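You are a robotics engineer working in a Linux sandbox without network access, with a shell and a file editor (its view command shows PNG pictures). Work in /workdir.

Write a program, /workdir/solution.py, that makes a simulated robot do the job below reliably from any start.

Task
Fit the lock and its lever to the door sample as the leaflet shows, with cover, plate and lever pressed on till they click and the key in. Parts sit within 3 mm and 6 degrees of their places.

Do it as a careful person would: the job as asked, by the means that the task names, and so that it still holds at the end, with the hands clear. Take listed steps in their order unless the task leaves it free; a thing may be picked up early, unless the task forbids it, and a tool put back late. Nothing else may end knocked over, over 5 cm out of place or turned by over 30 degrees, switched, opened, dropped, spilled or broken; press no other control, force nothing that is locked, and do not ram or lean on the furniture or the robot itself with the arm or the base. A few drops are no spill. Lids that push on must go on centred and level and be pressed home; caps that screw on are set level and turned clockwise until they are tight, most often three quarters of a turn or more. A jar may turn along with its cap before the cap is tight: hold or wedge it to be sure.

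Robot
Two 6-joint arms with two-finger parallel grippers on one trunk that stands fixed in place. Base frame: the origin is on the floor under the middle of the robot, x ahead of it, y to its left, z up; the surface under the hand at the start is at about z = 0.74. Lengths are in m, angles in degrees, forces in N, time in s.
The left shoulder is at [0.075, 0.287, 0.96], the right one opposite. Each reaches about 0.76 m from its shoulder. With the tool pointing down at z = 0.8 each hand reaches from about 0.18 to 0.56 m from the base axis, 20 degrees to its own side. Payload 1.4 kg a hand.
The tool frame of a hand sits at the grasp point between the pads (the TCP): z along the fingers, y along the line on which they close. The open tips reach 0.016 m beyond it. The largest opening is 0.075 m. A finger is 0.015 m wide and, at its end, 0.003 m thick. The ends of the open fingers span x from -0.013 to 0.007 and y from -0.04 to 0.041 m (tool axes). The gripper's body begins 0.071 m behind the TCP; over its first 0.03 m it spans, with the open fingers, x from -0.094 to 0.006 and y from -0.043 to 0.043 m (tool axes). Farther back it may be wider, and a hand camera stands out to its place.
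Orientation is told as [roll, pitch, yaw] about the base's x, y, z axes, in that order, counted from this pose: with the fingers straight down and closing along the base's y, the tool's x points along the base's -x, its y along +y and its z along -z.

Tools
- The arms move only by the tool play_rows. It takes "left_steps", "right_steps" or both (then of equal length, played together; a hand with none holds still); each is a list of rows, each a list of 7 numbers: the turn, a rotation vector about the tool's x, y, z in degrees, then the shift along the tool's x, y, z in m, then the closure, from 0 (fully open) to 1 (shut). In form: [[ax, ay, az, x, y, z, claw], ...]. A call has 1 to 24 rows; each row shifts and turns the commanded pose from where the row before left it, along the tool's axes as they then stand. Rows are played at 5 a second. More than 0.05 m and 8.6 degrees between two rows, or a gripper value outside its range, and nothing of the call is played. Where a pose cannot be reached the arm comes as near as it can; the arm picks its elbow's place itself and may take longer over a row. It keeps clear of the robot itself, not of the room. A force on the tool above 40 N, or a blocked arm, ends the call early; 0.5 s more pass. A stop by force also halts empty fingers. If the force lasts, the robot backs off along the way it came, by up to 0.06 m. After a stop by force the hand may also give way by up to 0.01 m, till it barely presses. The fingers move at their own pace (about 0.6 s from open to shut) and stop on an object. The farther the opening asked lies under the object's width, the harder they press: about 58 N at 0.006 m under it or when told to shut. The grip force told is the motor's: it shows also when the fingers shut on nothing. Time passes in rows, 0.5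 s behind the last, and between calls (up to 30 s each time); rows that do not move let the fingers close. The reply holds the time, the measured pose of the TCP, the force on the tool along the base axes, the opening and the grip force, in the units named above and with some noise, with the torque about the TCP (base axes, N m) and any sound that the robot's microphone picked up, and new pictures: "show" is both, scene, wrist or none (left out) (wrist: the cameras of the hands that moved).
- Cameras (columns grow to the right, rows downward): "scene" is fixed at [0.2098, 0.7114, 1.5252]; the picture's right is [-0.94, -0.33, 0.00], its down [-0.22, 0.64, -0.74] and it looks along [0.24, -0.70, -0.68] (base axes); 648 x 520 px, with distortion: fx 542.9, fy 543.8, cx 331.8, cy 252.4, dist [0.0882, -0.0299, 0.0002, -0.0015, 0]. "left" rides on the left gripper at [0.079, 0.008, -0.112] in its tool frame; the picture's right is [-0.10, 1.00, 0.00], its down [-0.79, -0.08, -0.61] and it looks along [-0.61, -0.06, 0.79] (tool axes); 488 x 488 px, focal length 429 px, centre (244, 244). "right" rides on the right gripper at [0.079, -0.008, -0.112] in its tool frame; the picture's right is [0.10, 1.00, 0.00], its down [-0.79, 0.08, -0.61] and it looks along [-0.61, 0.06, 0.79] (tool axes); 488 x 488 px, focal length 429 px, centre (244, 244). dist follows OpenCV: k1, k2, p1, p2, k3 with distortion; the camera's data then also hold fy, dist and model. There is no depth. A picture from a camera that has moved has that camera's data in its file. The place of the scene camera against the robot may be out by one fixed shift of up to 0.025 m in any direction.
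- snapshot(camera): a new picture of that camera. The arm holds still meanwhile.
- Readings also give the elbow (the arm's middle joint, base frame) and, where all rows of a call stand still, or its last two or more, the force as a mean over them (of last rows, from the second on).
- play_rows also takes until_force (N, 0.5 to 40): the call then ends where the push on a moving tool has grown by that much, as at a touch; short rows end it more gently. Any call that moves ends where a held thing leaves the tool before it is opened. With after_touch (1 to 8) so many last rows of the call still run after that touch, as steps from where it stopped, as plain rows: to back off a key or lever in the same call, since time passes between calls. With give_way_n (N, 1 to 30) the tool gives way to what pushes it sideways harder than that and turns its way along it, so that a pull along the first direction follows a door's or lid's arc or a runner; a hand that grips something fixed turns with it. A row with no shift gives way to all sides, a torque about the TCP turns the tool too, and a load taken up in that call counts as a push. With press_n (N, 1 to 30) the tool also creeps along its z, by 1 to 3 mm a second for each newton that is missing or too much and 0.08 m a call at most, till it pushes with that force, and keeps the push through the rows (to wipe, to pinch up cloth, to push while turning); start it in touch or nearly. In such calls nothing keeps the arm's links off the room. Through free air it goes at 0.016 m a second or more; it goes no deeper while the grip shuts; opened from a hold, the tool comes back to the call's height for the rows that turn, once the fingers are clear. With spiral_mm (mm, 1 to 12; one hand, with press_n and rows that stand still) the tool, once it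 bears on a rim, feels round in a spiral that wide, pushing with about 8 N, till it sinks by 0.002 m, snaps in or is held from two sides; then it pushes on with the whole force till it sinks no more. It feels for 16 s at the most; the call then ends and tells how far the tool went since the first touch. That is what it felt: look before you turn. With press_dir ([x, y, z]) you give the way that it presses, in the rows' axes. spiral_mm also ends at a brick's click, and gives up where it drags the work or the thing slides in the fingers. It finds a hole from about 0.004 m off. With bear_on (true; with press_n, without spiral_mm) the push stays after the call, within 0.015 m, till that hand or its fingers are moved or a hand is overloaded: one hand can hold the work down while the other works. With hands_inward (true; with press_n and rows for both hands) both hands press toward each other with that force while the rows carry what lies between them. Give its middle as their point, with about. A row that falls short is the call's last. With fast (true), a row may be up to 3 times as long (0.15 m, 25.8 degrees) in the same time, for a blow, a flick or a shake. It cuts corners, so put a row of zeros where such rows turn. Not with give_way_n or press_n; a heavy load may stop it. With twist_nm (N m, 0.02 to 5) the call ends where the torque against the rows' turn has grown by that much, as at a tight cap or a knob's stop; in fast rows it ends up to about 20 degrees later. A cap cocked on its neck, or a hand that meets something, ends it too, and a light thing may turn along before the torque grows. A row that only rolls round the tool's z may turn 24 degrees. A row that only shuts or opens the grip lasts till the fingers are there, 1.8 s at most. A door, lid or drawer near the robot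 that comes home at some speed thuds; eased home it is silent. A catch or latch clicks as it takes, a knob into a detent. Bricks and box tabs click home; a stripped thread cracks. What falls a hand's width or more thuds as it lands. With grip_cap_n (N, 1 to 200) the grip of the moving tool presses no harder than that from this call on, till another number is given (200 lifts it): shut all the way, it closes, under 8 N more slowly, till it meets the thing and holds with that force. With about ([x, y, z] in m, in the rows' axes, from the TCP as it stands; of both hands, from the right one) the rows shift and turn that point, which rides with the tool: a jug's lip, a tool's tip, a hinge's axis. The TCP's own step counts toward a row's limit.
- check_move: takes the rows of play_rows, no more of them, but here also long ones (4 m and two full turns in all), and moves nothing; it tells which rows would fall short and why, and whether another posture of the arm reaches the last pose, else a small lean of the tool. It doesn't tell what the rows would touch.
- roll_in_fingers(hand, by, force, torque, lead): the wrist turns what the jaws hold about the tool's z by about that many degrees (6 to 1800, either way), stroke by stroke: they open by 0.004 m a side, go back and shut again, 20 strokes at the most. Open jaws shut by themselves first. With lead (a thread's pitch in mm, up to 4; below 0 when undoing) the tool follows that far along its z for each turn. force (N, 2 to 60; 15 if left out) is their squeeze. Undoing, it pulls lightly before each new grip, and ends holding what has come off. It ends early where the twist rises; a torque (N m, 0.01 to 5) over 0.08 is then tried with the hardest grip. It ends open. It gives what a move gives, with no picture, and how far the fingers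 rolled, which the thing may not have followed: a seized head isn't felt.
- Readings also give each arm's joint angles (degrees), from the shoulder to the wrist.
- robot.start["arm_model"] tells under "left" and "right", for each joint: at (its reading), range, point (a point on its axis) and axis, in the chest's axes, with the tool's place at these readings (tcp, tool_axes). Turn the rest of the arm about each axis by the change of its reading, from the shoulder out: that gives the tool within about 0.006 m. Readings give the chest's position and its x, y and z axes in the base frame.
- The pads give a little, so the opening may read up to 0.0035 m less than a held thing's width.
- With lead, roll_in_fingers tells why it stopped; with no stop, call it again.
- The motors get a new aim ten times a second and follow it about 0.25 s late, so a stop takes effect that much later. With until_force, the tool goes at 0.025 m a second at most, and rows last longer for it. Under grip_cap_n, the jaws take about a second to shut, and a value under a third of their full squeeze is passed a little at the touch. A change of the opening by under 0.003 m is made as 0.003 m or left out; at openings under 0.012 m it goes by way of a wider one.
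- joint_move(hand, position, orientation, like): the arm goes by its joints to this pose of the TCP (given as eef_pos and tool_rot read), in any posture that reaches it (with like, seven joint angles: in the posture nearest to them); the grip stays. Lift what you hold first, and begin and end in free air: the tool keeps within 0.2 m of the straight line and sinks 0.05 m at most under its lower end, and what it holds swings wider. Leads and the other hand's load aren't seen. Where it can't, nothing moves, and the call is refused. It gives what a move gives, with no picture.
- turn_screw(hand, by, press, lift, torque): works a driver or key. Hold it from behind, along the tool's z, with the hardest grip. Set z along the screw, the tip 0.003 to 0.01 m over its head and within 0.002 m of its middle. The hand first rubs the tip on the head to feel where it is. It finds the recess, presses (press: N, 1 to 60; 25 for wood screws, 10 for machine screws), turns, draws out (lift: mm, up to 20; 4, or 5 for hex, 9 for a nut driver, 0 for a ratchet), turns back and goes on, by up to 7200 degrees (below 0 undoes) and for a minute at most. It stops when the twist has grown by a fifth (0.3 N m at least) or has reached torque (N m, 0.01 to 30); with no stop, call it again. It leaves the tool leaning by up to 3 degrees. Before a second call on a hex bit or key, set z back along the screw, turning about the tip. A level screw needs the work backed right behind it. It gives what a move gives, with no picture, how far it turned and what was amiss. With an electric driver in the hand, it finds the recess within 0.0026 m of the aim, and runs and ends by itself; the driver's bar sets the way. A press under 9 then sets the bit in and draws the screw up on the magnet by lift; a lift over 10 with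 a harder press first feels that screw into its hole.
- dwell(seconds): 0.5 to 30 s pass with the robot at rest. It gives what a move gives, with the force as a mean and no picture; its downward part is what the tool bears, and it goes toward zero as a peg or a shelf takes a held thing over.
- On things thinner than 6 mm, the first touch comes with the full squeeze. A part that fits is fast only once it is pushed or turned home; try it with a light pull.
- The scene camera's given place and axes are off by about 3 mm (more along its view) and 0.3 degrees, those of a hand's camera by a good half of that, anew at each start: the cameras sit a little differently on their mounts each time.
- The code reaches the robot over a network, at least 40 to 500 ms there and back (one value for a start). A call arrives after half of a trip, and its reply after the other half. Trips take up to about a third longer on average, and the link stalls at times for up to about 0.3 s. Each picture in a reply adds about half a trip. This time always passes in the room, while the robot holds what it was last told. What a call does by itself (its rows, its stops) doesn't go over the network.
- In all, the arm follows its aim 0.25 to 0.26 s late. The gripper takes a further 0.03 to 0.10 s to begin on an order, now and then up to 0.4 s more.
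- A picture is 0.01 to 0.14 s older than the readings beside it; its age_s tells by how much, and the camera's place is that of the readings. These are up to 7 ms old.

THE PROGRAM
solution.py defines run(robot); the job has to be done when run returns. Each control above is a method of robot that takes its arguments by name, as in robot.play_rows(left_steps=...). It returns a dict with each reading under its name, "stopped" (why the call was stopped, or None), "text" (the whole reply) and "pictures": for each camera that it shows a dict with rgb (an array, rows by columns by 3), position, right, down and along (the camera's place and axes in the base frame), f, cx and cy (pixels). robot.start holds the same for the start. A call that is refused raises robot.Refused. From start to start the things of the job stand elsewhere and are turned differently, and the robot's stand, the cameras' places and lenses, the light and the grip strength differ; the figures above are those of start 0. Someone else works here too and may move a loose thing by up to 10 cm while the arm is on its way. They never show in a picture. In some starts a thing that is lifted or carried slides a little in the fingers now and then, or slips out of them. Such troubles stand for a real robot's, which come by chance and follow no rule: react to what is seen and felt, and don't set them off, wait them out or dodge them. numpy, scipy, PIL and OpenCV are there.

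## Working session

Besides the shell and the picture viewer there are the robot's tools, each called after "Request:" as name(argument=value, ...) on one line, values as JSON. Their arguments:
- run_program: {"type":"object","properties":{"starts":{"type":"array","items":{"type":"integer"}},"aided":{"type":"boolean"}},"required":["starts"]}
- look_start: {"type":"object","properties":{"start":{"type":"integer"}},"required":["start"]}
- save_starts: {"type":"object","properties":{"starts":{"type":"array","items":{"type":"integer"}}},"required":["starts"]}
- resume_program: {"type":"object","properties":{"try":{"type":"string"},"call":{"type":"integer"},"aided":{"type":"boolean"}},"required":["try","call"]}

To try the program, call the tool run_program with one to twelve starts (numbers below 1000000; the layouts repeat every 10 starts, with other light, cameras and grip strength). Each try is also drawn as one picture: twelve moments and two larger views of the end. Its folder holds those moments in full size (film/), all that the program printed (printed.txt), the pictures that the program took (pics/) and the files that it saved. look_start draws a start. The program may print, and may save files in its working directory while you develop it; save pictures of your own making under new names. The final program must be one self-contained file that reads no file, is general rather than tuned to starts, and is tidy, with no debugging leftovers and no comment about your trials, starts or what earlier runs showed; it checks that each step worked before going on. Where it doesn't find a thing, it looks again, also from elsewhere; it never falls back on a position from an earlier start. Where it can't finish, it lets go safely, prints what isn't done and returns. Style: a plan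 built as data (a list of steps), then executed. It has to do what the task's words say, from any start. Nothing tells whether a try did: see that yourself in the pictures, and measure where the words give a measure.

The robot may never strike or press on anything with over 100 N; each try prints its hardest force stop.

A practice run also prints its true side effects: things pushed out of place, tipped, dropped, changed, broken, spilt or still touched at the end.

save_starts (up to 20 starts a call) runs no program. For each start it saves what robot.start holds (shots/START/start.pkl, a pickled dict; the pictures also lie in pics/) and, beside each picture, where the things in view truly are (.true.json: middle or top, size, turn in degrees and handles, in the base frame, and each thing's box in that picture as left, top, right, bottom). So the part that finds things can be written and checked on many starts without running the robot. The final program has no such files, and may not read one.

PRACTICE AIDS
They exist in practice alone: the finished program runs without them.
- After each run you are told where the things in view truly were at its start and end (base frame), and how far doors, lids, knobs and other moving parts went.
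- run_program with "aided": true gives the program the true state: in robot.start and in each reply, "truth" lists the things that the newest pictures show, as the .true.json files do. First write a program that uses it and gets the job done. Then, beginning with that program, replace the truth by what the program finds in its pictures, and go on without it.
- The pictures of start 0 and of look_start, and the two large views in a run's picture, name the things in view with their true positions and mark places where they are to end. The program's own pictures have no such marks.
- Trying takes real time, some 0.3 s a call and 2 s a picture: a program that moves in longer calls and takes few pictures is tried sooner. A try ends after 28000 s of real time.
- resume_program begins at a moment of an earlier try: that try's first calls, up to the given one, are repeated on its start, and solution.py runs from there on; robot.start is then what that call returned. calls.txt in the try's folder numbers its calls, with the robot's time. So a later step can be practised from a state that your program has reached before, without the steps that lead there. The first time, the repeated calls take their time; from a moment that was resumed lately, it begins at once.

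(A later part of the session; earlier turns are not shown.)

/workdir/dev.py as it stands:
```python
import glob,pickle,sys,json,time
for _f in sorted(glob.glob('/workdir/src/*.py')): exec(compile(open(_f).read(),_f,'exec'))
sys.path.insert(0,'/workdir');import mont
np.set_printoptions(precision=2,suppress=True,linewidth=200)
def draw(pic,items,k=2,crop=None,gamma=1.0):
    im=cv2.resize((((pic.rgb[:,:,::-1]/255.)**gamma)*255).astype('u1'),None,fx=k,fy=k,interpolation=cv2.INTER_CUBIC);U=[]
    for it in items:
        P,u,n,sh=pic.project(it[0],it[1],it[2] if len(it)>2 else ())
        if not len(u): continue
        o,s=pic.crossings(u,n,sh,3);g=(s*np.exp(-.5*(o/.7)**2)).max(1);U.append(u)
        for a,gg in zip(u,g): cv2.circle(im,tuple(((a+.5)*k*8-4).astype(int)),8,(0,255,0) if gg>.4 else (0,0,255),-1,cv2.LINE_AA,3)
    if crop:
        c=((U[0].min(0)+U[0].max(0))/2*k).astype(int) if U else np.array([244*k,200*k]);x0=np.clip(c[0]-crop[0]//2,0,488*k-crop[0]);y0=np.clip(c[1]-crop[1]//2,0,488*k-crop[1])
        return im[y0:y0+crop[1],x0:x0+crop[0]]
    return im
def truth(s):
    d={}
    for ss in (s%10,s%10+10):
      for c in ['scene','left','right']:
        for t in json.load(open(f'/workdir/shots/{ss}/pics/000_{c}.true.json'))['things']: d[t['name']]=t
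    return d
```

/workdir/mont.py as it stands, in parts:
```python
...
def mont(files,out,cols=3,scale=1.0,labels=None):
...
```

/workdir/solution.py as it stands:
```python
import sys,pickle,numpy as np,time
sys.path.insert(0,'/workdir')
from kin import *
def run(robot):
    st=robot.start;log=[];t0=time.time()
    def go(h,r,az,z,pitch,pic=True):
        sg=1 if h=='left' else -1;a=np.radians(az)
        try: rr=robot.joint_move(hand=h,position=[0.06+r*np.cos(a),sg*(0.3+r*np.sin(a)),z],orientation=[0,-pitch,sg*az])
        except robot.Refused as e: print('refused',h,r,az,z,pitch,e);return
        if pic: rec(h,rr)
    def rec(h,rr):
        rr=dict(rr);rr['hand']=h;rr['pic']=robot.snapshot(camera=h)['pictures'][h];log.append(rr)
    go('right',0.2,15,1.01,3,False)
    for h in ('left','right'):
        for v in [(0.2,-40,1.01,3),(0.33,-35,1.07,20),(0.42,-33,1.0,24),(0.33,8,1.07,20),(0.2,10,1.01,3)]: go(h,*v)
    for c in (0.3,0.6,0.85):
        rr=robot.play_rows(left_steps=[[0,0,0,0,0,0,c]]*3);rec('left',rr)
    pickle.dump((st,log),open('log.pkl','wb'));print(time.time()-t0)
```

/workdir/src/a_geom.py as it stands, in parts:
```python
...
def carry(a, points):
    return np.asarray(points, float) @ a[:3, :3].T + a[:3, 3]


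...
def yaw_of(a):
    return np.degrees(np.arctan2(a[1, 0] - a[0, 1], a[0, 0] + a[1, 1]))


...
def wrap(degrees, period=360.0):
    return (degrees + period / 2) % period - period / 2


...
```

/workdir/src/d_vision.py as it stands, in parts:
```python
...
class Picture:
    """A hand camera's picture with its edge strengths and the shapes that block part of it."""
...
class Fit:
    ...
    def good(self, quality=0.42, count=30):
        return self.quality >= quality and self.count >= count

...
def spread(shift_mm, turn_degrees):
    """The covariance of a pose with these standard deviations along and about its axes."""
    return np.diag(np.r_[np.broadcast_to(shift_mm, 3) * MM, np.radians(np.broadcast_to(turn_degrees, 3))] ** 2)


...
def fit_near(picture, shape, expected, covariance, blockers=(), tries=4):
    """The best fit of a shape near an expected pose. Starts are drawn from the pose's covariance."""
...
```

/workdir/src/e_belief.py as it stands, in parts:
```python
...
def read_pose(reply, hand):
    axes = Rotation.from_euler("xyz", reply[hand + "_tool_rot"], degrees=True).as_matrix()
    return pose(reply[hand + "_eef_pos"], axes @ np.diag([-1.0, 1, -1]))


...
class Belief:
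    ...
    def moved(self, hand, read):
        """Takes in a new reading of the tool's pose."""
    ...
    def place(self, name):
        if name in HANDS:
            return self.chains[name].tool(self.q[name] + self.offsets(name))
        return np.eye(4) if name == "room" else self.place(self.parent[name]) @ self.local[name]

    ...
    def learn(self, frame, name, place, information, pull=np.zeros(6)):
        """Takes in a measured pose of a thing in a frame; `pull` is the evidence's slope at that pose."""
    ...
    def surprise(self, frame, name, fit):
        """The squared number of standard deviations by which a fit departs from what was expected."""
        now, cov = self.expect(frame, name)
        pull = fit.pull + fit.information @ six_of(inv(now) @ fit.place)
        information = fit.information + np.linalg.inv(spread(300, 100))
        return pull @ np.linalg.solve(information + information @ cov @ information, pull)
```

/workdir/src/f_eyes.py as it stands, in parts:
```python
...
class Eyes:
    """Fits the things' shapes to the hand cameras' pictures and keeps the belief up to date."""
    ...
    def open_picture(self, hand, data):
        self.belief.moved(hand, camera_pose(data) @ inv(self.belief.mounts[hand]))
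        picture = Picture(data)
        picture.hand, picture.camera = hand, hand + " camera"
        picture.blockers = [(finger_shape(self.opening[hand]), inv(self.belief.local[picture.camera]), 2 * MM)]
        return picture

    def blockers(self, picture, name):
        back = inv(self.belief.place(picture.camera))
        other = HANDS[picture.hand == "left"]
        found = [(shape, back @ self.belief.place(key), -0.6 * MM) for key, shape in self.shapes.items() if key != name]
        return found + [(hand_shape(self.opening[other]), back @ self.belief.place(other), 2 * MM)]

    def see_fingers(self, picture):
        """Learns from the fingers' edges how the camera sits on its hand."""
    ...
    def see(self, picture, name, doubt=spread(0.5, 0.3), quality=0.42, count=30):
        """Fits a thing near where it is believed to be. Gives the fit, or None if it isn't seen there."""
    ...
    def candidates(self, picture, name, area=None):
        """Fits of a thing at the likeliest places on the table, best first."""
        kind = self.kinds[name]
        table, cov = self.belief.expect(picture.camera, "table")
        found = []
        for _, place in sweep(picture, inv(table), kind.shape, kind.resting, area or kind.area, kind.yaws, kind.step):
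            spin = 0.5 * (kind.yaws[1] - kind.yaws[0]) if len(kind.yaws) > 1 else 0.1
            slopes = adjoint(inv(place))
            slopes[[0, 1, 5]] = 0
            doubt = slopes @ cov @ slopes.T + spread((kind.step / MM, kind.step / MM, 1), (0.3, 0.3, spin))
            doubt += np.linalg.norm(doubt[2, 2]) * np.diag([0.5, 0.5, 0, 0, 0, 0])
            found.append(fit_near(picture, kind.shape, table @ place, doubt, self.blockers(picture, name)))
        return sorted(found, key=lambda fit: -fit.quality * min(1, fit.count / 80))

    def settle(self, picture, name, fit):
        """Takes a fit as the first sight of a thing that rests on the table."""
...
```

View /workdir/tmp/a.png

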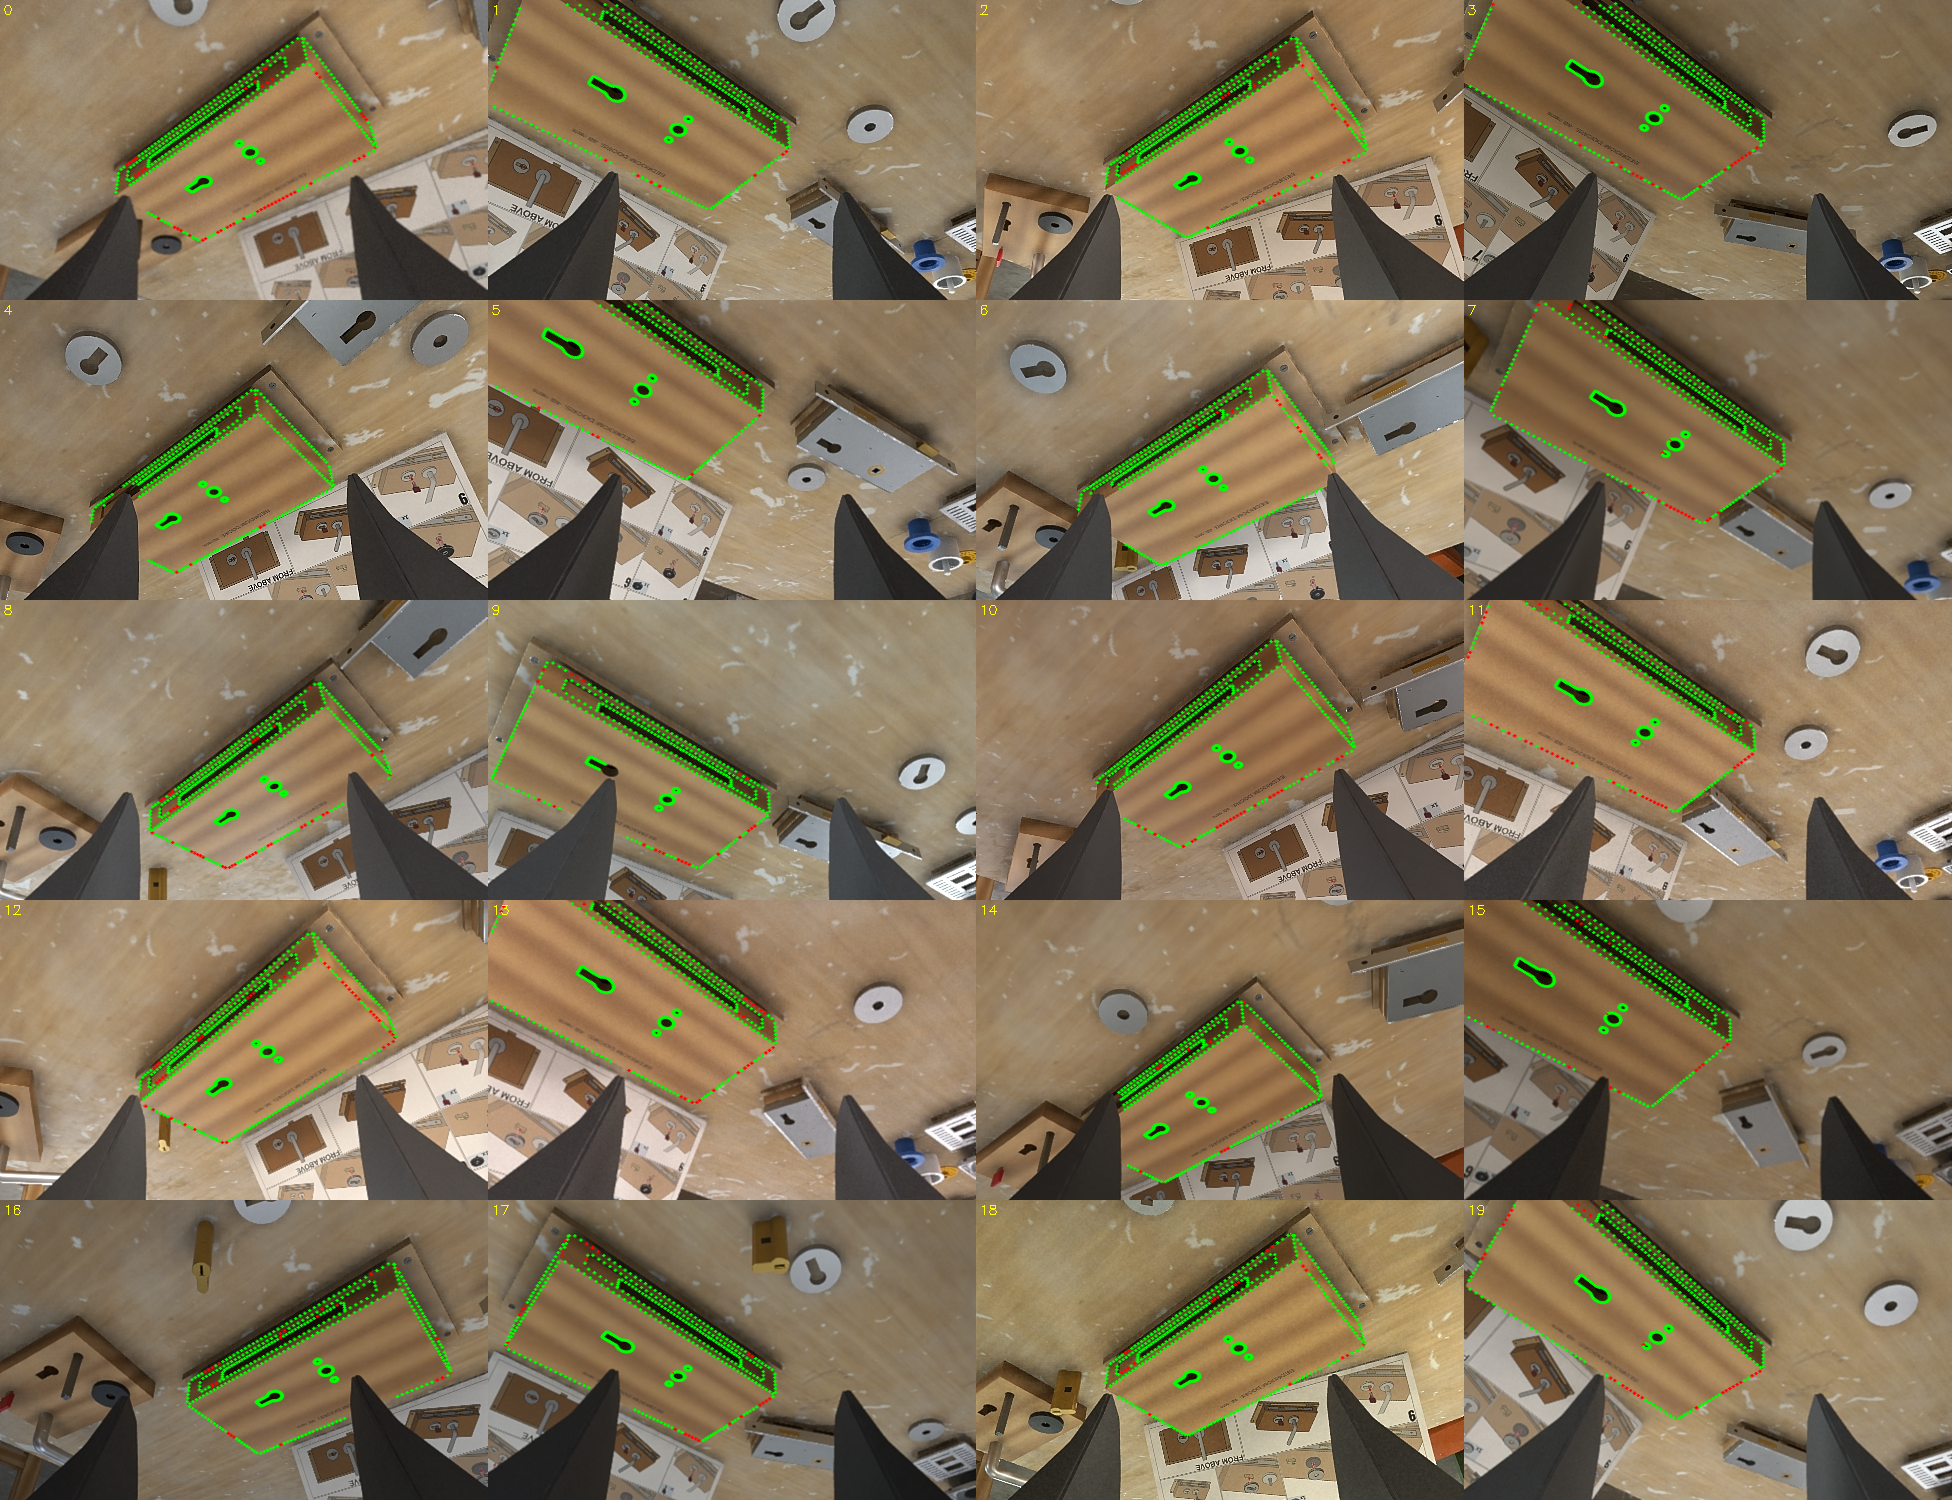

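```bash
cd /workdir && python3 - <<'E'
s=open('src/f_eyes.py').read()
s=s.replace('''        return sorted(found, key=lambda fit: -fit.quality * min(1, fit.count / 80))
''','''        found.sort(key=lambda fit: -fit.quality * min(1, fit.count / 80))
        if found and found[0].good(0.35):
            doubt = spread(1.5, (1, 1, spin / 2) if kind.step > 0.003 else (0.2, 0.2, spin / 2))
            again = fit_near(picture, kind.shape, found[0].place, doubt, self.blockers(picture, name), tries=6)
            if again.quality > found[0].quality + 0.02:
                found[0] = again
        return found
''')
open('src/f_eyes.py','w').write(s)
E
cat > tmp/t_survey.py <<'E'
exec(open('/workdir/dev.py').read())
N={'lock':('mortise lock',(-20.5,-30)),'holder':('fittings holder',(0,0)),'cover':('rose cover',(0,0)),'plate':('keyhole plate',(0,0)),'cylinder':('lock cylinder',(0,-8))}
LOG=[]
def note(p,n,f,s): LOG.append('%s:%s(%.0f)'%(n[:3],f,s))
for s in map(int,sys.argv[1:]):
    st,log=pickle.load(open(f'runs/007_start{s}/log.pkl','rb'));E=Eyes(st);B=E.belief;T=truth(s)
    def op(i):
        r=log[i]
        for hh in HANDS:
            if hh!=r['hand']: B.moved(hh,read_pose(r,hh))
        return E.open_picture(r['hand'],r['pic'])
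    LOG.clear()
    for i in (1,2,6,7):
        p=op(i)
        if i in (1,6): E.see_fingers(p);p=op(i)
        if i==1: E.settle(p,'door',E.candidates(p,'door')[0])
        elif i==6: f=E.candidates(p,'door')[0];LOG.append('%s(%.0f)'%(f,B.surprise(p.camera,'door',f)));B.learn(p.camera,'door',f.place,f.information,f.pull)
        else: E.see(p,'door')
    D=B.place('door');print(s,'door',D[:3,3]*1e3,'%.1f'%yaw_of(D),*LOG)
    for n,(tn,c) in N.items():
        out=[];t=time.time()
        for i in range(10):
            p=op(i);C=E.candidates(p,n)
            if not C: continue
            W=B.place(p.camera)@C[0].place;e=carry(W,np.r_[c,0]*MM)[:2]-T[tn]['centre'][:2];ey=wrap(yaw_of(W)-T[tn]['yaw']-90)*(n!='cover')
            ok=np.linalg.norm(e)<.02 and abs(ey)<10
            out.append((C[0].quality,ok,'%s%s'%(C[0],' [%.0f %.0f %.1f]'%(*e*1e3,ey) if ok else '')))
        out.sort(reverse=True);print('  ',n[:4],'%.0fs'%(time.time()-t),*[o[2] for o in out if o[1]][:4],'| BAD',*[o[2] for o in out if not o[1]][:2])
E
(python3 tmp/t_survey.py 10 11 12 13 14 > tmp/o1 &  python3 tmp/t_survey.py 15 16 17 18 19 >tmp/o2; wait); cat tmp/o1 tmp/o2
```

```text
Still running in the background as job /tmp/bash_jobs.1000/90b1d84acd68 (pid 2108).
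```

```bash
sleep 200; cd /workdir; cat tmp/o1 tmp/o2; top -bn1 | head -12
```

```text
top - 20:38:59 up  1:07,  0 users,  load average: 2.01, 1.91, 1.23
Tasks: 85 total, 3 running, 82 sleep, 0 d-sleep, 0 stopped, 0 zombie
%Cpu(s): 97.6 us,  2.4 sy,  0.0 ni,  0.0 id,  0.0 wa,  0.0 hi,  0.0 si,  0.0 st 
MiB Mem :   3984.7 total,   3271.4 free,    548.6 used,    383.6 buff/cache     
MiB Swap:      0.0 total,      0.0 free,      0.0 used.   3436.1 avail Mem 

  PID USER      PR  NI    VIRT    RES    SHR S  %CPU  %MEM     TIME+ COMMAND
 2113 agent     20   0  569900 175264  55904 R  98.6   4.3  13:10.12 python3.13
 2114 agent     20   0  546304 151696  55912 R  98.6   3.7  13:09.41 python3.13
    1 root      10 -10   64956  12948   9968 S   0.0   0.3   0:11.08 process_a+
    2 root      20   0       0      0      0 S   0.0   0.0   0:00.00 kthreadd
    3 root      20   0       0      0      0 S   0.0   0.0   0:00.00 pool_work+
```

```bash
cd /workdir; kill -- -$(cat /tmp/bash_jobs.1000/90b1d84acd68/pid); cat > tmp/t_col.py <<'E'
exec(open('/workdir/dev.py').read())
ims=[]
for s,i in ((10,9),(11,5),(12,8),(13,7),(14,9),(15,9),(16,6),(17,4),(18,1),(19,9)):
    st,log=pickle.load(open(f'runs/007_start{s}/log.pkl','rb'));p=Picture(log[i]['pic'])
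    L=np.log(cv2.GaussianBlur(p.smooth,(0,0),1)+8);warm=L[...,0]-L[...,2];red=L[...,0]-L[...,1]
    w0=np.median(warm[:170]);r0=np.median(red[:170])
    grey=(warm<w0-0.15)&(p.level>70);brass=(warm-1.5*red>w0-1.5*r0+0.17)
    o=p.rgb[:300,:,::-1].copy();m=o//3;m[grey[:300]]=(255,200,200);m[brass[:300]]=(0,255,255);ims+=[o,m];print(s,w0,r0)
mont.mont(ims,'tmp/a.png',4,.85)
E
python3 tmp/t_col.py
```

```text
10 0.30354834 0.10311675
11 0.41831255 0.14227295
12 0.33799553 0.12662745
13 0.58911014 0.23668551
14 0.26784825 0.08390808
15 0.34816313 0.1411345
16 0.4579878 0.20450115
17 0.38430166 0.15083122
18 0.34969187 0.13553
19 0.31498718 0.105554104bash: kill: (-2108) - No such process
```

View /workdir/tmp/a.png

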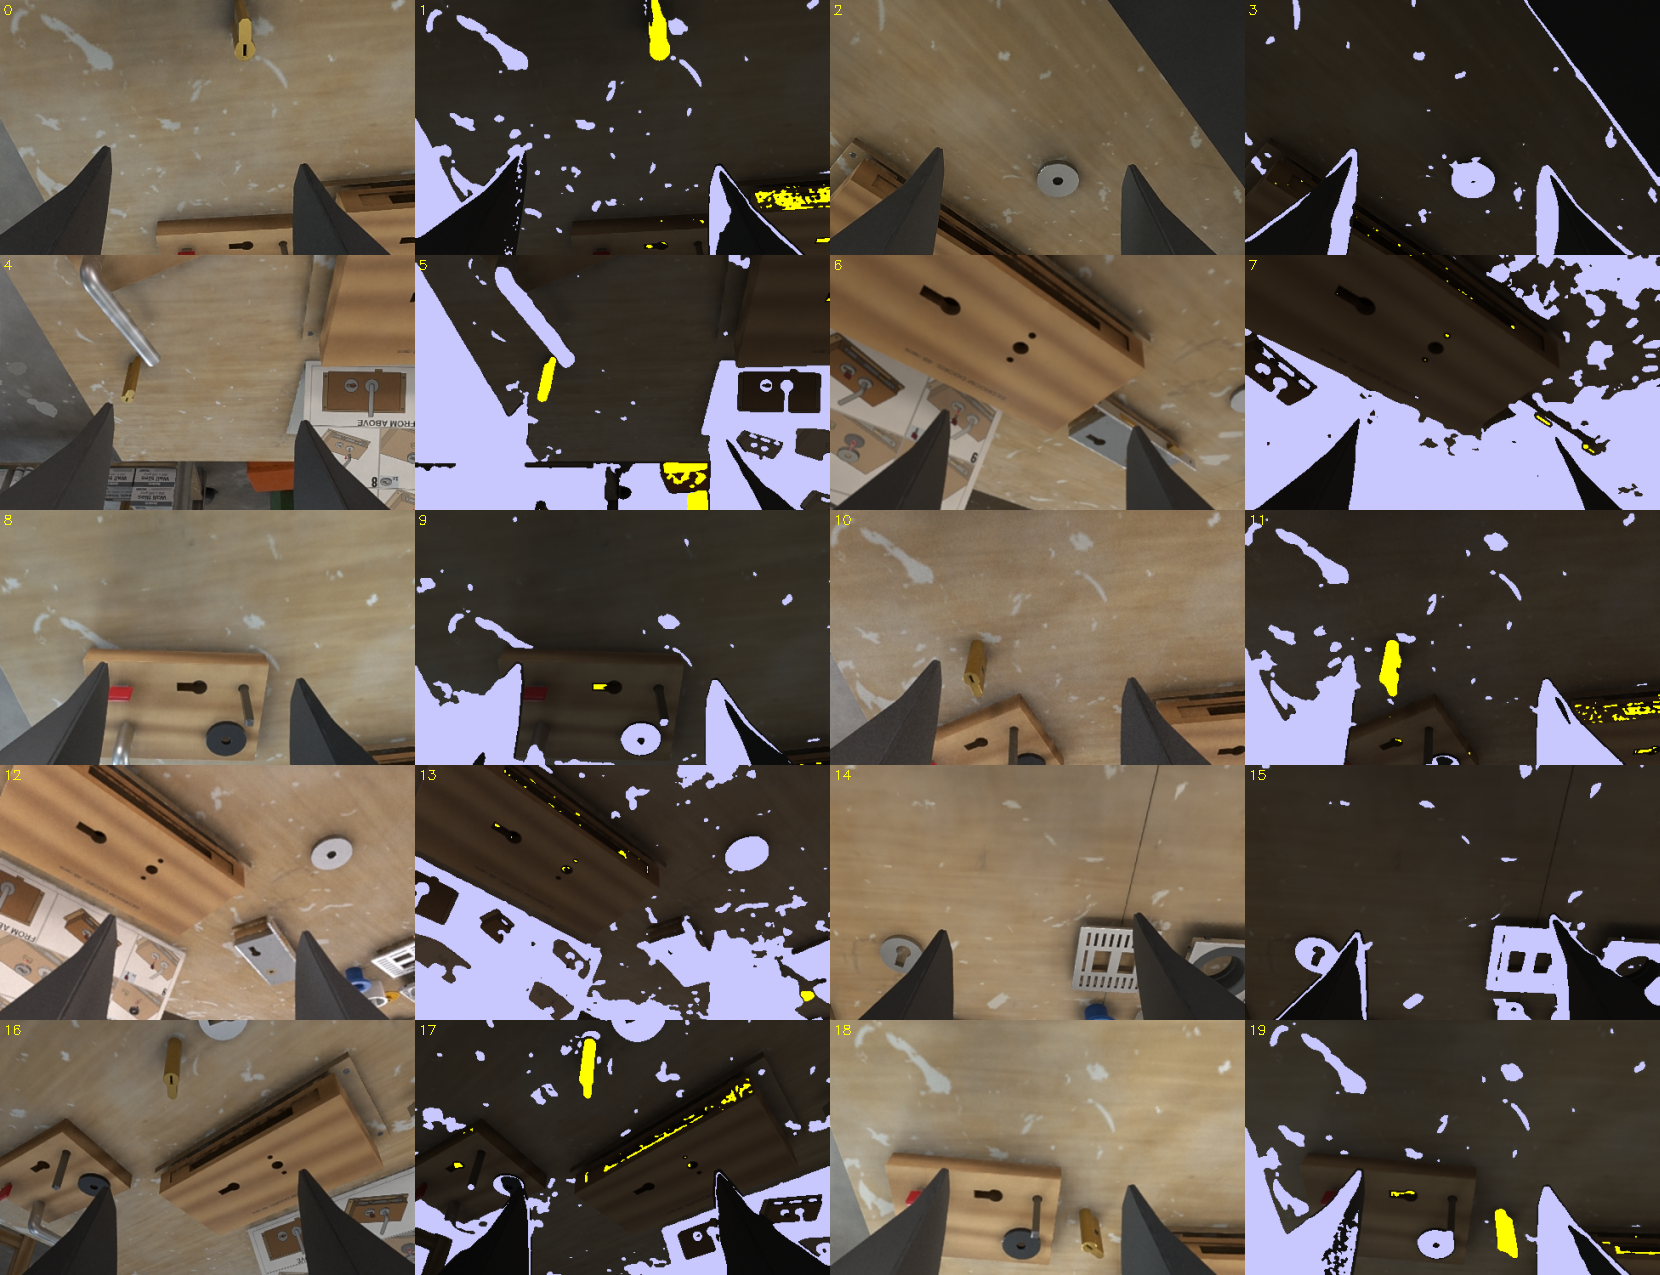

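```bash
cd /workdir; cat tmp/o1 tmp/o2 | cut -c1-190
```

```text
10 door [532.08 -20.76 806.48] 0.3 doo:0.71/449/0.76(3) 0.86/412/0.92(1) doo:0.88/302/0.95(2)
   lock 26s 0.79/151/0.86 [-2 4 0.9] 0.78/279/0.84 [-2 3 0.8] 0.69/245/0.64 [-2 6 -0.0] 0.68/388/0.69 [0 7 0.2] | BAD 0.48/95 0.42/228/0.69
   hold 23s 0.85/205/0.94 [2 4 1.4] 0.83/249/0.95 [4 2 1.2] 0.72/141/0.72 [5 4 1.4] | BAD 0.73/99 0.68/87
   cove 9s 0.90/116/0.93 [-0 3 -0.0] 0.89/138/0.96 [-1 4 -0.0] 0.87/116/0.90 [-6 6 -0.0] 0.80/106/0.89 [-1 4 -0.0] | BAD 0.76/138/0.57 0.75/118/0.60
   plat 56s 0.90/107/0.94 [2 4 0.9] 0.87/169/0.93 [-3 6 1.7] 0.76/168/0.83 [1 3 -0.0] | BAD 0.61/168/0.18 0.58/147/0.16
   cyli 45s 0.60/217/0.01 [1 -0 1.8] | BAD 0.65/83 0.50/130/0.56
11 door [538.13 -23.01 806.97] 0.2 doo:0.82/448/0.91(1) 0.85/391/0.93(2) doo:0.85/285/0.95(1)
   lock 27s 0.81/275/0.84 [5 2 -0.4] 0.79/413/0.85 [3 6 -0.3] 0.77/316/0.86 [5 3 -0.1] 0.76/237/0.86 [-1 4 -0.8] | BAD 0.61/165/0.31 0.55/192/0.44
   hold 21s 0.82/225/0.93 [7 -0 0.0] 0.74/177/0.73 [9 2 -0.3] | BAD 0.79/37 0.66/82
   cove 9s 0.86/137/0.96 [4 3 -0.0] 0.86/137/0.94 [6 1 -0.0] | BAD 0.89/98/0.95 0.88/114/0.90
   plat 58s 0.91/168/0.92 [6 3 -0.4] 0.89/167/0.94 [6 1 0.2] 0.88/167/0.93 [2 5 0.2] | BAD 0.65/146/0.29 0.51/145/0.60
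   cyli 47s 0.66/103 [6 -2 1.2] | BAD 0.65/77 0.50/252/0.57
12 door [536.36 -64.52 804.71] 1.3 doo:0.86/408/0.93(1) 0.88/325/0.91(8) doo:0.87/163/0.95(2)
   lock 26s 0.82/247/0.90 [-3 16 1.3] 0.77/412/0.82 [-1 9 1.9] 0.74/311/0.82 [-6 9 1.9] 0.67/319/0.78 [-1 8 2.1] | BAD 0.61/207/0.21 0.54/104/0.24
   hold 21s 0.82/262/0.90 [12 9 1.7] | BAD 0.94/68 0.72/53
   cove 9s 0.88/66/0.96 [-2 10 0.0] 0.86/138/0.89 [-1 13 0.0] 0.84/138/0.86 [-3 12 0.0] 0.81/138/0.80 [-8 11 0.0] | BAD 0.87/138/0.89 0.82/137/0.80
   plat 53s 0.87/161/0.94 [6 4 1.0] 0.86/167/0.94 [7 6 1.1] 0.86/168/0.91 [4 8 1.1] | BAD 0.61/169/0.19 0.56/168/0.42
   cyli 44s | BAD 0.73/82 0.72/95
13 door [524.24 -23.35 806.43] 0.6 doo:0.85/453/0.93(6) 0.75/440/0.74(4) doo:0.79/328/0.83(3)
   lock 26s 0.76/235/0.79 [-7 2 0.4] 0.75/352/0.81 [-8 6 0.2] 0.71/214/0.84 [-7 3 0.3] 0.69/239/0.68 [-8 3 0.8] | BAD 0.60/186/0.27 0.53/176/0.18
   hold 28s 0.82/136/0.88 [-3 1 0.1] 0.76/217/0.78 [-6 0 1.0] | BAD 0.70/71 0.68/82
   cove 10s 0.85/103/0.94 [-11 -0 0.0] 0.84/112/0.95 [-12 6 0.0] 0.78/138/0.65 [-11 -0 0.0] | BAD 0.91/102/0.95 0.74/138/0.83
   plat 65s 0.84/168/0.93 [-4 -2 1.3] 0.81/167/0.81 [-8 1 1.8] | BAD 0.66/116/0.33 0.61/117/0.26
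   cyli 44s 0.86/106/0.90 [-8 5 0.3] 0.80/62 [-8 4 -1.4] 0.63/231/0.79 [-11 1 -1.6] | BAD 0.69/83 0.44/198/0.49
14 door [567.68 -27.12 805.99] -1.1 doo:0.79/437/0.85(1) 0.79/423/0.85(8) doo:0.83/405/0.90(6)
   lock 28s 0.79/225/0.86 [-9 -3 -1.3] 0.78/216/0.78 [-8 -1 -1.4] 0.72/372/0.82 [-10 -2 -1.4] 0.71/180/0.78 [-12 -4 -1.6] | BAD 0.48/252/0.49 0.42/222/0.16
   hold 26s | BAD 0.80/216/0.91 0.65/67
   cove 9s 0.86/136/0.92 [-11 -0 -0.0] | BAD 0.81/137/0.82 0.81/110/0.83
   plat 54s 0.87/169/0.85 [-9 3 -1.0] 0.87/132/0.93 [-14 0 -1.1] 0.86/167/0.89 [-10 0 -1.2] | BAD 0.61/137/0.28 0.49/140/0.13
   cyli 43s 0.67/232/0.86 [-18 -7 -2.4] | BAD 0.72/81 0.70/176/0.82
15 door [531.31 -19.37 805.36] 0.4 doo:0.84/454/0.94(2) 0.80/408/0.88(1) doo:0.83/307/0.92(1)
   lock 27s 0.78/366/0.79 [0 9 -0.1] 0.75/227/0.81 [-2 7 0.2] 0.74/334/0.77 [0 8 0.8] 0.72/407/0.73 [-1 6 0.7] | BAD 0.65/176/0.32 0.57/200/0.61
   hold 22s 0.78/226/0.87 [-0 6 0.7] 0.67/239/0.88 [1 5 1.1] | BAD 0.65/102 0.58/82
   cove 8s 0.86/137/0.94 [-1 5 -0.0] 0.86/138/0.89 [-2 4 -0.0] 0.84/102/0.94 [-7 10 -0.0] 0.81/138/0.75 [-6 6 -0.0] | BAD 0.90/98/0.94 0.77/138/0.70
   plat 55s 0.88/168/0.92 [-2 5 0.0] 0.88/168/0.89 [-1 4 0.0] 0.87/169/0.87 [-4 6 0.4] | BAD 0.61/168/0.20 0.58/169/0.21
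   cyli 46s 0.63/179/0.64 [-1 5 -1.1] | BAD 0.66/83 0.48/213/0.39
16 door [534.14 -18.74 805.66] 0.1 doo:0.80/444/0.84(4) 0.78/391/0.81(1) doo:0.79/285/0.85(1)
   lock 30s 0.74/293/0.74 [-1 7 -0.8] 0.71/389/0.81 [1 9 -0.6] 0.67/296/0.55 [1 7 0.6] 0.65/315/0.68 [-0 5 0.6] | BAD 0.63/163/0.31 0.60/158/0.30
   hold 23s 0.65/258/0.75 [5 3 0.9] | BAD 0.85/70 0.83/30
   cove 9s 0.88/83/0.94 [2 5 0.0] 0.84/136/0.93 [-2 7 0.0] 0.83/137/0.79 [2 5 0.0] 0.81/123/0.89 [1 3 0.0] | BAD 0.79/136/0.79 0.43/114/0.37
   plat 59s 0.86/168/0.88 [1 3 0.1] 0.81/167/0.84 [1 5 -0.1] | BAD 0.69/98/0.74 0.58/167/0.17
   cyli 47s 0.72/213/0.84 [0 4 4.2] 0.67/213/0.87 [4 7 3.5] | BAD 0.72/125 0.70/80
17 door [523.91 -68.52 806.54] 0.8 doo:0.84/407/0.86(3) 0.78/357/0.77(1) doo:0.79/236/0.83(1)
   lock 26s 0.77/389/0.83 [-12 10 0.6] 0.71/231/0.80 [-11 7 0.9] 0.63/413/0.59 [-12 8 1.1] 0.63/256/0.61 [-11 9 1.1] | BAD 0.55/200/0.12 0.48/136/0.37
   hold 22s 0.78/200/0.75 [-5 7 1.7] | BAD 0.70/74 0.67/150
   cove 9s 0.81/137/0.93 [-5 4 -0.0] 0.81/137/0.87 [-9 6 -0.0] 0.79/125/0.88 [-10 7 -0.0] | BAD 0.86/117/0.91 0.68/137/0.44
   plat 53s 0.85/115/0.87 [-14 7 1.7] 0.78/169/0.80 [-10 6 1.3] 0.77/169/0.78 [-10 7 1.2] 0.75/169/0.74 [-15 10 2.0] | BAD 0.61/149/0.25 0.60/169/0.23
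   cyli 46s 0.66/181/0.66 [-7 4 1.6] | BAD 0.74/82 0.42/155
18 door [578.85  26.19 806.16] 0.2 doo:0.83/444/0.89(2) 0.78/476/0.81(2) doo:0.81/413/0.82(1)
   lock 28s 0.77/338/0.77 [-8 -1 -0.5] 0.74/413/0.78 [-7 0 -0.0] 0.70/236/0.72 [-2 2 0.2] 0.67/315/0.73 [-3 2 0.0] | BAD 0.51/178/0.25 0.37/82/0.24
   hold 27s 0.83/221/0.84 [-1 0 0.2] 0.82/227/0.86 [-4 2 0.4] | BAD 0.68/83 0.67/84
   cove 10s 0.86/123/0.94 [-9 -1 -0.0] 0.78/138/0.77 [-4 -0 -0.0] | BAD 0.87/138/0.93 0.80/71/0.83
   plat 65s 0.85/168/0.92 [-4 -4 0.2] 0.84/71/0.84 [-2 -1 -1.0] 0.82/168/0.87 [-1 1 0.6] 0.78/168/0.83 [-6 3 1.4] | BAD 0.62/169/0.22 0.52/101/0.65
   cyli 46s 0.78/141 [-5 -2 0.3] 0.74/197/0.89 [-0 0 -0.9] 0.74/198/0.88 [-5 1 -0.7] 0.73/143 [-2 0 0.6] | BAD 0.67/82 0.60/154
19 door [532.37 -32.21 805.61] -0.8 doo:0.85/449/0.94(1) 0.79/415/0.81(4) doo:0.80/325/0.86(8)
   lock 27s 0.74/414/0.83 [7 -6 -1.4] 0.74/283/0.86 [3 -5 -1.3] 0.66/173/0.72 [7 -4 -2.1] 0.65/319/0.73 [5 -9 -0.7] | BAD 0.50/199/0.32 0.48/151
   hold 24s 0.80/216/0.84 [-4 -12 -0.1] 0.78/171/0.91 [-4 -4 -1.3] | BAD 0.83/56 0.79/29
   cove 9s 0.88/137/0.93 [5 -6 0.0] 0.87/136/0.92 [3 -5 0.0] 0.83/110/0.93 [1 1 0.0] | BAD 0.85/63/0.93 0.84/139/0.90
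   plat 54s 0.83/168/0.92 [1 -5 -0.9] 0.82/128/0.86 [4 -5 -0.3] 0.81/168/0.85 [-0 -4 -0.4] | BAD 0.66/170/0.30 0.59/78/0.17
   cyli 43s 0.78/215/0.94 [-3 -2 1.1] 0.73/184/0.93 [-2 -3 0.6] 0.72/182/0.58 [-6 -13 -2.3] 0.59/128/0.37 [-5 -15 -3.6] | BAD 0.67/83 0.51/103/0.64
```

```bash
cd /workdir; for d in runs/005_start0 runs/006_start0; do ls $d; grep -n -i -A7 "press" $d/printed.txt | cut -c1-220 | head -50; grep -n -i "press" $d/calls.txt | cut -c1-250; done
```

```text
calls.txt
film
film.png
log.pkl
pics
printed.txt
solution.py
82:press 90.4 [0.5324, -0.0189, 0.8207] [-0.1, -32.6, -15.0] [35.9, 55.6, 0.0, 62.2, 31.3, 100.9, 17.8] [0.4, -0.7, 5.3] 0.0 None
83-time_s: 90.4
84-left_eef_pos: [0.5324, -0.0189, 0.8207]
85-left_tool_rot: [-0.1, -32.6, -15.0]
86-left_force: [0.4, -0.7, 5.3]
87-left_mean force: [0.35, -0.5, 2.78]
88-left_moment: [-0.04, 0.0, 0.03]
89-left_gripper_width: 0.0
--
106:press25 95.9 [0.5324, -0.0191, 0.8173] [0.8, -33.5, -15.5] [36.2, 55.3, 0.0, 63.8, 29.4, 102.0, 17.5] [-9.5, 4.8, 21.0] 0.0 None
107-dwell 97.9 [0.5323, -0.019, 0.8174] [0.8, -33.5, -15.5] [36.2, 55.3, 0.0, 63.8, 29.4, 102.0, 17.5] [-9.6, 3.2, 19.5] 0.0 None
108-up 99.4 [0.5324, -0.0185, 0.82] [0.8, -33.5, -15.6] [36.2, 55.0, 0.0, 63.7, 29.7, 101.9, 17.4] [-2.8, 0.7, 6.6] 0.0 None
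calls.txt
film
film.png
pics
printed.txt
solution.py
```

```bash
cd /workdir; sed -n 1,200p runs/005_start0/solution.py | tail -25; sed -n 76,81p runs/005_start0/printed.txt; sed -n 89,112p runs/005_start0/printed.txt | cut -c1-400; tail -8 runs/005_start0/calls.txt | cut -c1-200
```

```text
        if pic: r['pic']=robot.snapshot(camera=h)['pictures'][h]
        log.append(r);print(tag,r['time_s'],r[h+'_eef_pos'],r[h+'_tool_rot'],r[h+'_joint angles'],r[h+'_force'],r[h+'_gripper_width'],r['stopped'])
        return r
    def rows(tag,rs,pic=True,**k):
        return rec(tag,robot.play_rows(left_steps=[[float(x) for x in r] for r in rs],**k),pic)
    robot.joint_move(hand='right',position=[0.25,-0.42,1.0],orientation=[0,0,-20])
    r=rec('jm',robot.joint_move(hand=h,position=[0.53,-0.02,0.85],orientation=[0,-32,-15]))
    for i in range(4): rec('dwell',robot.dwell(seconds=0.5),i==3)
    R=rpy(0,-32,-15)
    def w(v,c=0): return [0,0,0,*(R.T@np.array(v)*1e-3),c]
    rows('zero',[w([0,0,0])]*2)
    for ax in range(3):
        for s in (1,1,1,1,1,1,-1,-1,-1,-1,-1,-1):
            rows('ax%d %d'%(ax,s),[w(np.eye(3)[ax]*s)])
    for c in (0.3,0.6,0.85,1.0): rows('claw',[w([0,0,0],c)]*3)
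    r=rows('touch',[w([20,30,0],1)]+[w([0,0,-5],1)]*12,until_force=5);print(r['text'])
    rec('dwell',robot.dwell(seconds=1))
    for i in range(5): rows('push',[w([0,0,-4],1),w([0,0,0],1),w([0,0,0],1)])
    for i in range(7): rows('back',[w([0,0,4],1),w([0,0,0],1),w([0,0,0],1)])
    r=rows('press',[w([0,0,0],1)]*12,press_n=10,press_dir=list(R.T@[0,0,-1]));print(r['text'])
    rec('dwell',robot.dwell(seconds=1))
    r=rows('press25',[w([0,0,0],1)]*12,press_n=25,press_dir=list(R.T@[0,0,-1]))
    rec('dwell',robot.dwell(seconds=1))
    rows('up',[w([0,0,20],1)]*2)
    pickle.dump((st,log),open('log.pkl','wb'))
back 78.5 [0.5311, -0.0186, 0.837] [0.0, -32.2, -15.2] [35.9, 54.6, 0.0, 60.2, 34.8, 100.9, 17.8] [-0.3, 0.2, 0.4] 0.0 None
back 80.2 [0.5295, -0.0171, 0.837] [0.2, -31.8, -15.2] [35.9, 54.5, 0.0, 60.0, 35.4, 100.9, 17.8] [-0.8, 0.8, -0.9] 0.0 None
back 81.9 [0.5305, -0.0179, 0.8419] [0.2, -31.9, -15.2] [35.9, 54.5, 0.0, 59.0, 36.3, 100.9, 17.8] [-1.3, 0.1, 0.0] 0.0 None
back 83.6 [0.5305, -0.0174, 0.8443] [0.3, -31.7, -15.3] [35.8, 54.5, 0.0, 58.5, 37.1, 100.9, 17.8] [0.3, -0.9, -0.9] 0.0 None
back 85.2 [0.5301, -0.0169, 0.8473] [0.3, -31.6, -15.3] [35.8, 54.3, 0.0, 58.0, 37.8, 100.9, 17.7] [0.6, -0.2, -0.6] 0.0 None
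back 86.9 [0.5304, -0.0177, 0.8511] [0.3, -31.6, -15.3] [35.9, 54.2, 0.0, 57.3, 38.6, 100.9, 17.7] [4.4, -2.3, -0.8] 0.0 None
left_gripper_width: 0.0
left_gripper_force: 44.7
left_joint angles: [35.9, 55.6, 0.0, 62.2, 31.3, 100.9, 17.8]
left_elbow: [0.2531, 0.161, 1.109]
right_eef_pos: [0.2502, -0.4208, 0.9993]
right_tool_rot: [-0.4, 0.0, -20.0]
right_force: [1.3, -0.6, -1.0]
right_mean force: [0.13, 0.09, 0.04]
right_moment: [-0.01, -0.02, 0.03]
right_gripper_width: 0.075
right_gripper_force: 0.0
right_joint angles: [-30.2, -0.8, 0.0, 101.0, 79.7, 90.4, -10.1]
right_elbow: [0.074, -0.3079, 1.2242]
left joints allow a turn about the tool's z of: [140.0, -100.0]
chest position: [-0.0002, -0.0, 0.9599]
chest axes: [[1.0, 0.0, 0.0002], [0.0, 1.0, 0.0], [-0.0002, 0.0, 1.0]]
dwell 92.4 [0.5323, -0.0189, 0.8207] [-0.1, -32.6, -15.0] [35.9, 55.6, 0.0, 62.2, 31.4, 100.9, 17.8] [0.7, -0.7, 4.0] 0.0 None
press25 95.9 [0.5324, -0.0191, 0.8173] [0.8, -33.5, -15.5] [36.2, 55.3, 0.0, 63.8, 29.4, 102.0, 17.5] [-9.5, 4.8, 21.0] 0.0 None
dwell 97.9 [0.5323, -0.019, 0.8174] [0.8, -33.5, -15.5] [36.2, 55.3, 0.0, 63.8, 29.4, 102.0, 17.5] [-9.6, 3.2, 19.5] 0.0 None
up 99.4 [0.5324, -0.0185, 0.82] [0.8, -33.5, -15.6] [36.2, 55.0, 0.0, 63.7, 29.7, 101.9, 17.4] [-2.8, 0.7, 6.6] 0.0 None
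121 92.4 s dwell
122 92.6 s snapshot
123 95.9 s play_rows
124 96.1 s snapshot
125 97.9 s dwell
126 98.2 s snapshot
127 99.4 s play_rows
128 99.6 s snapshot
```

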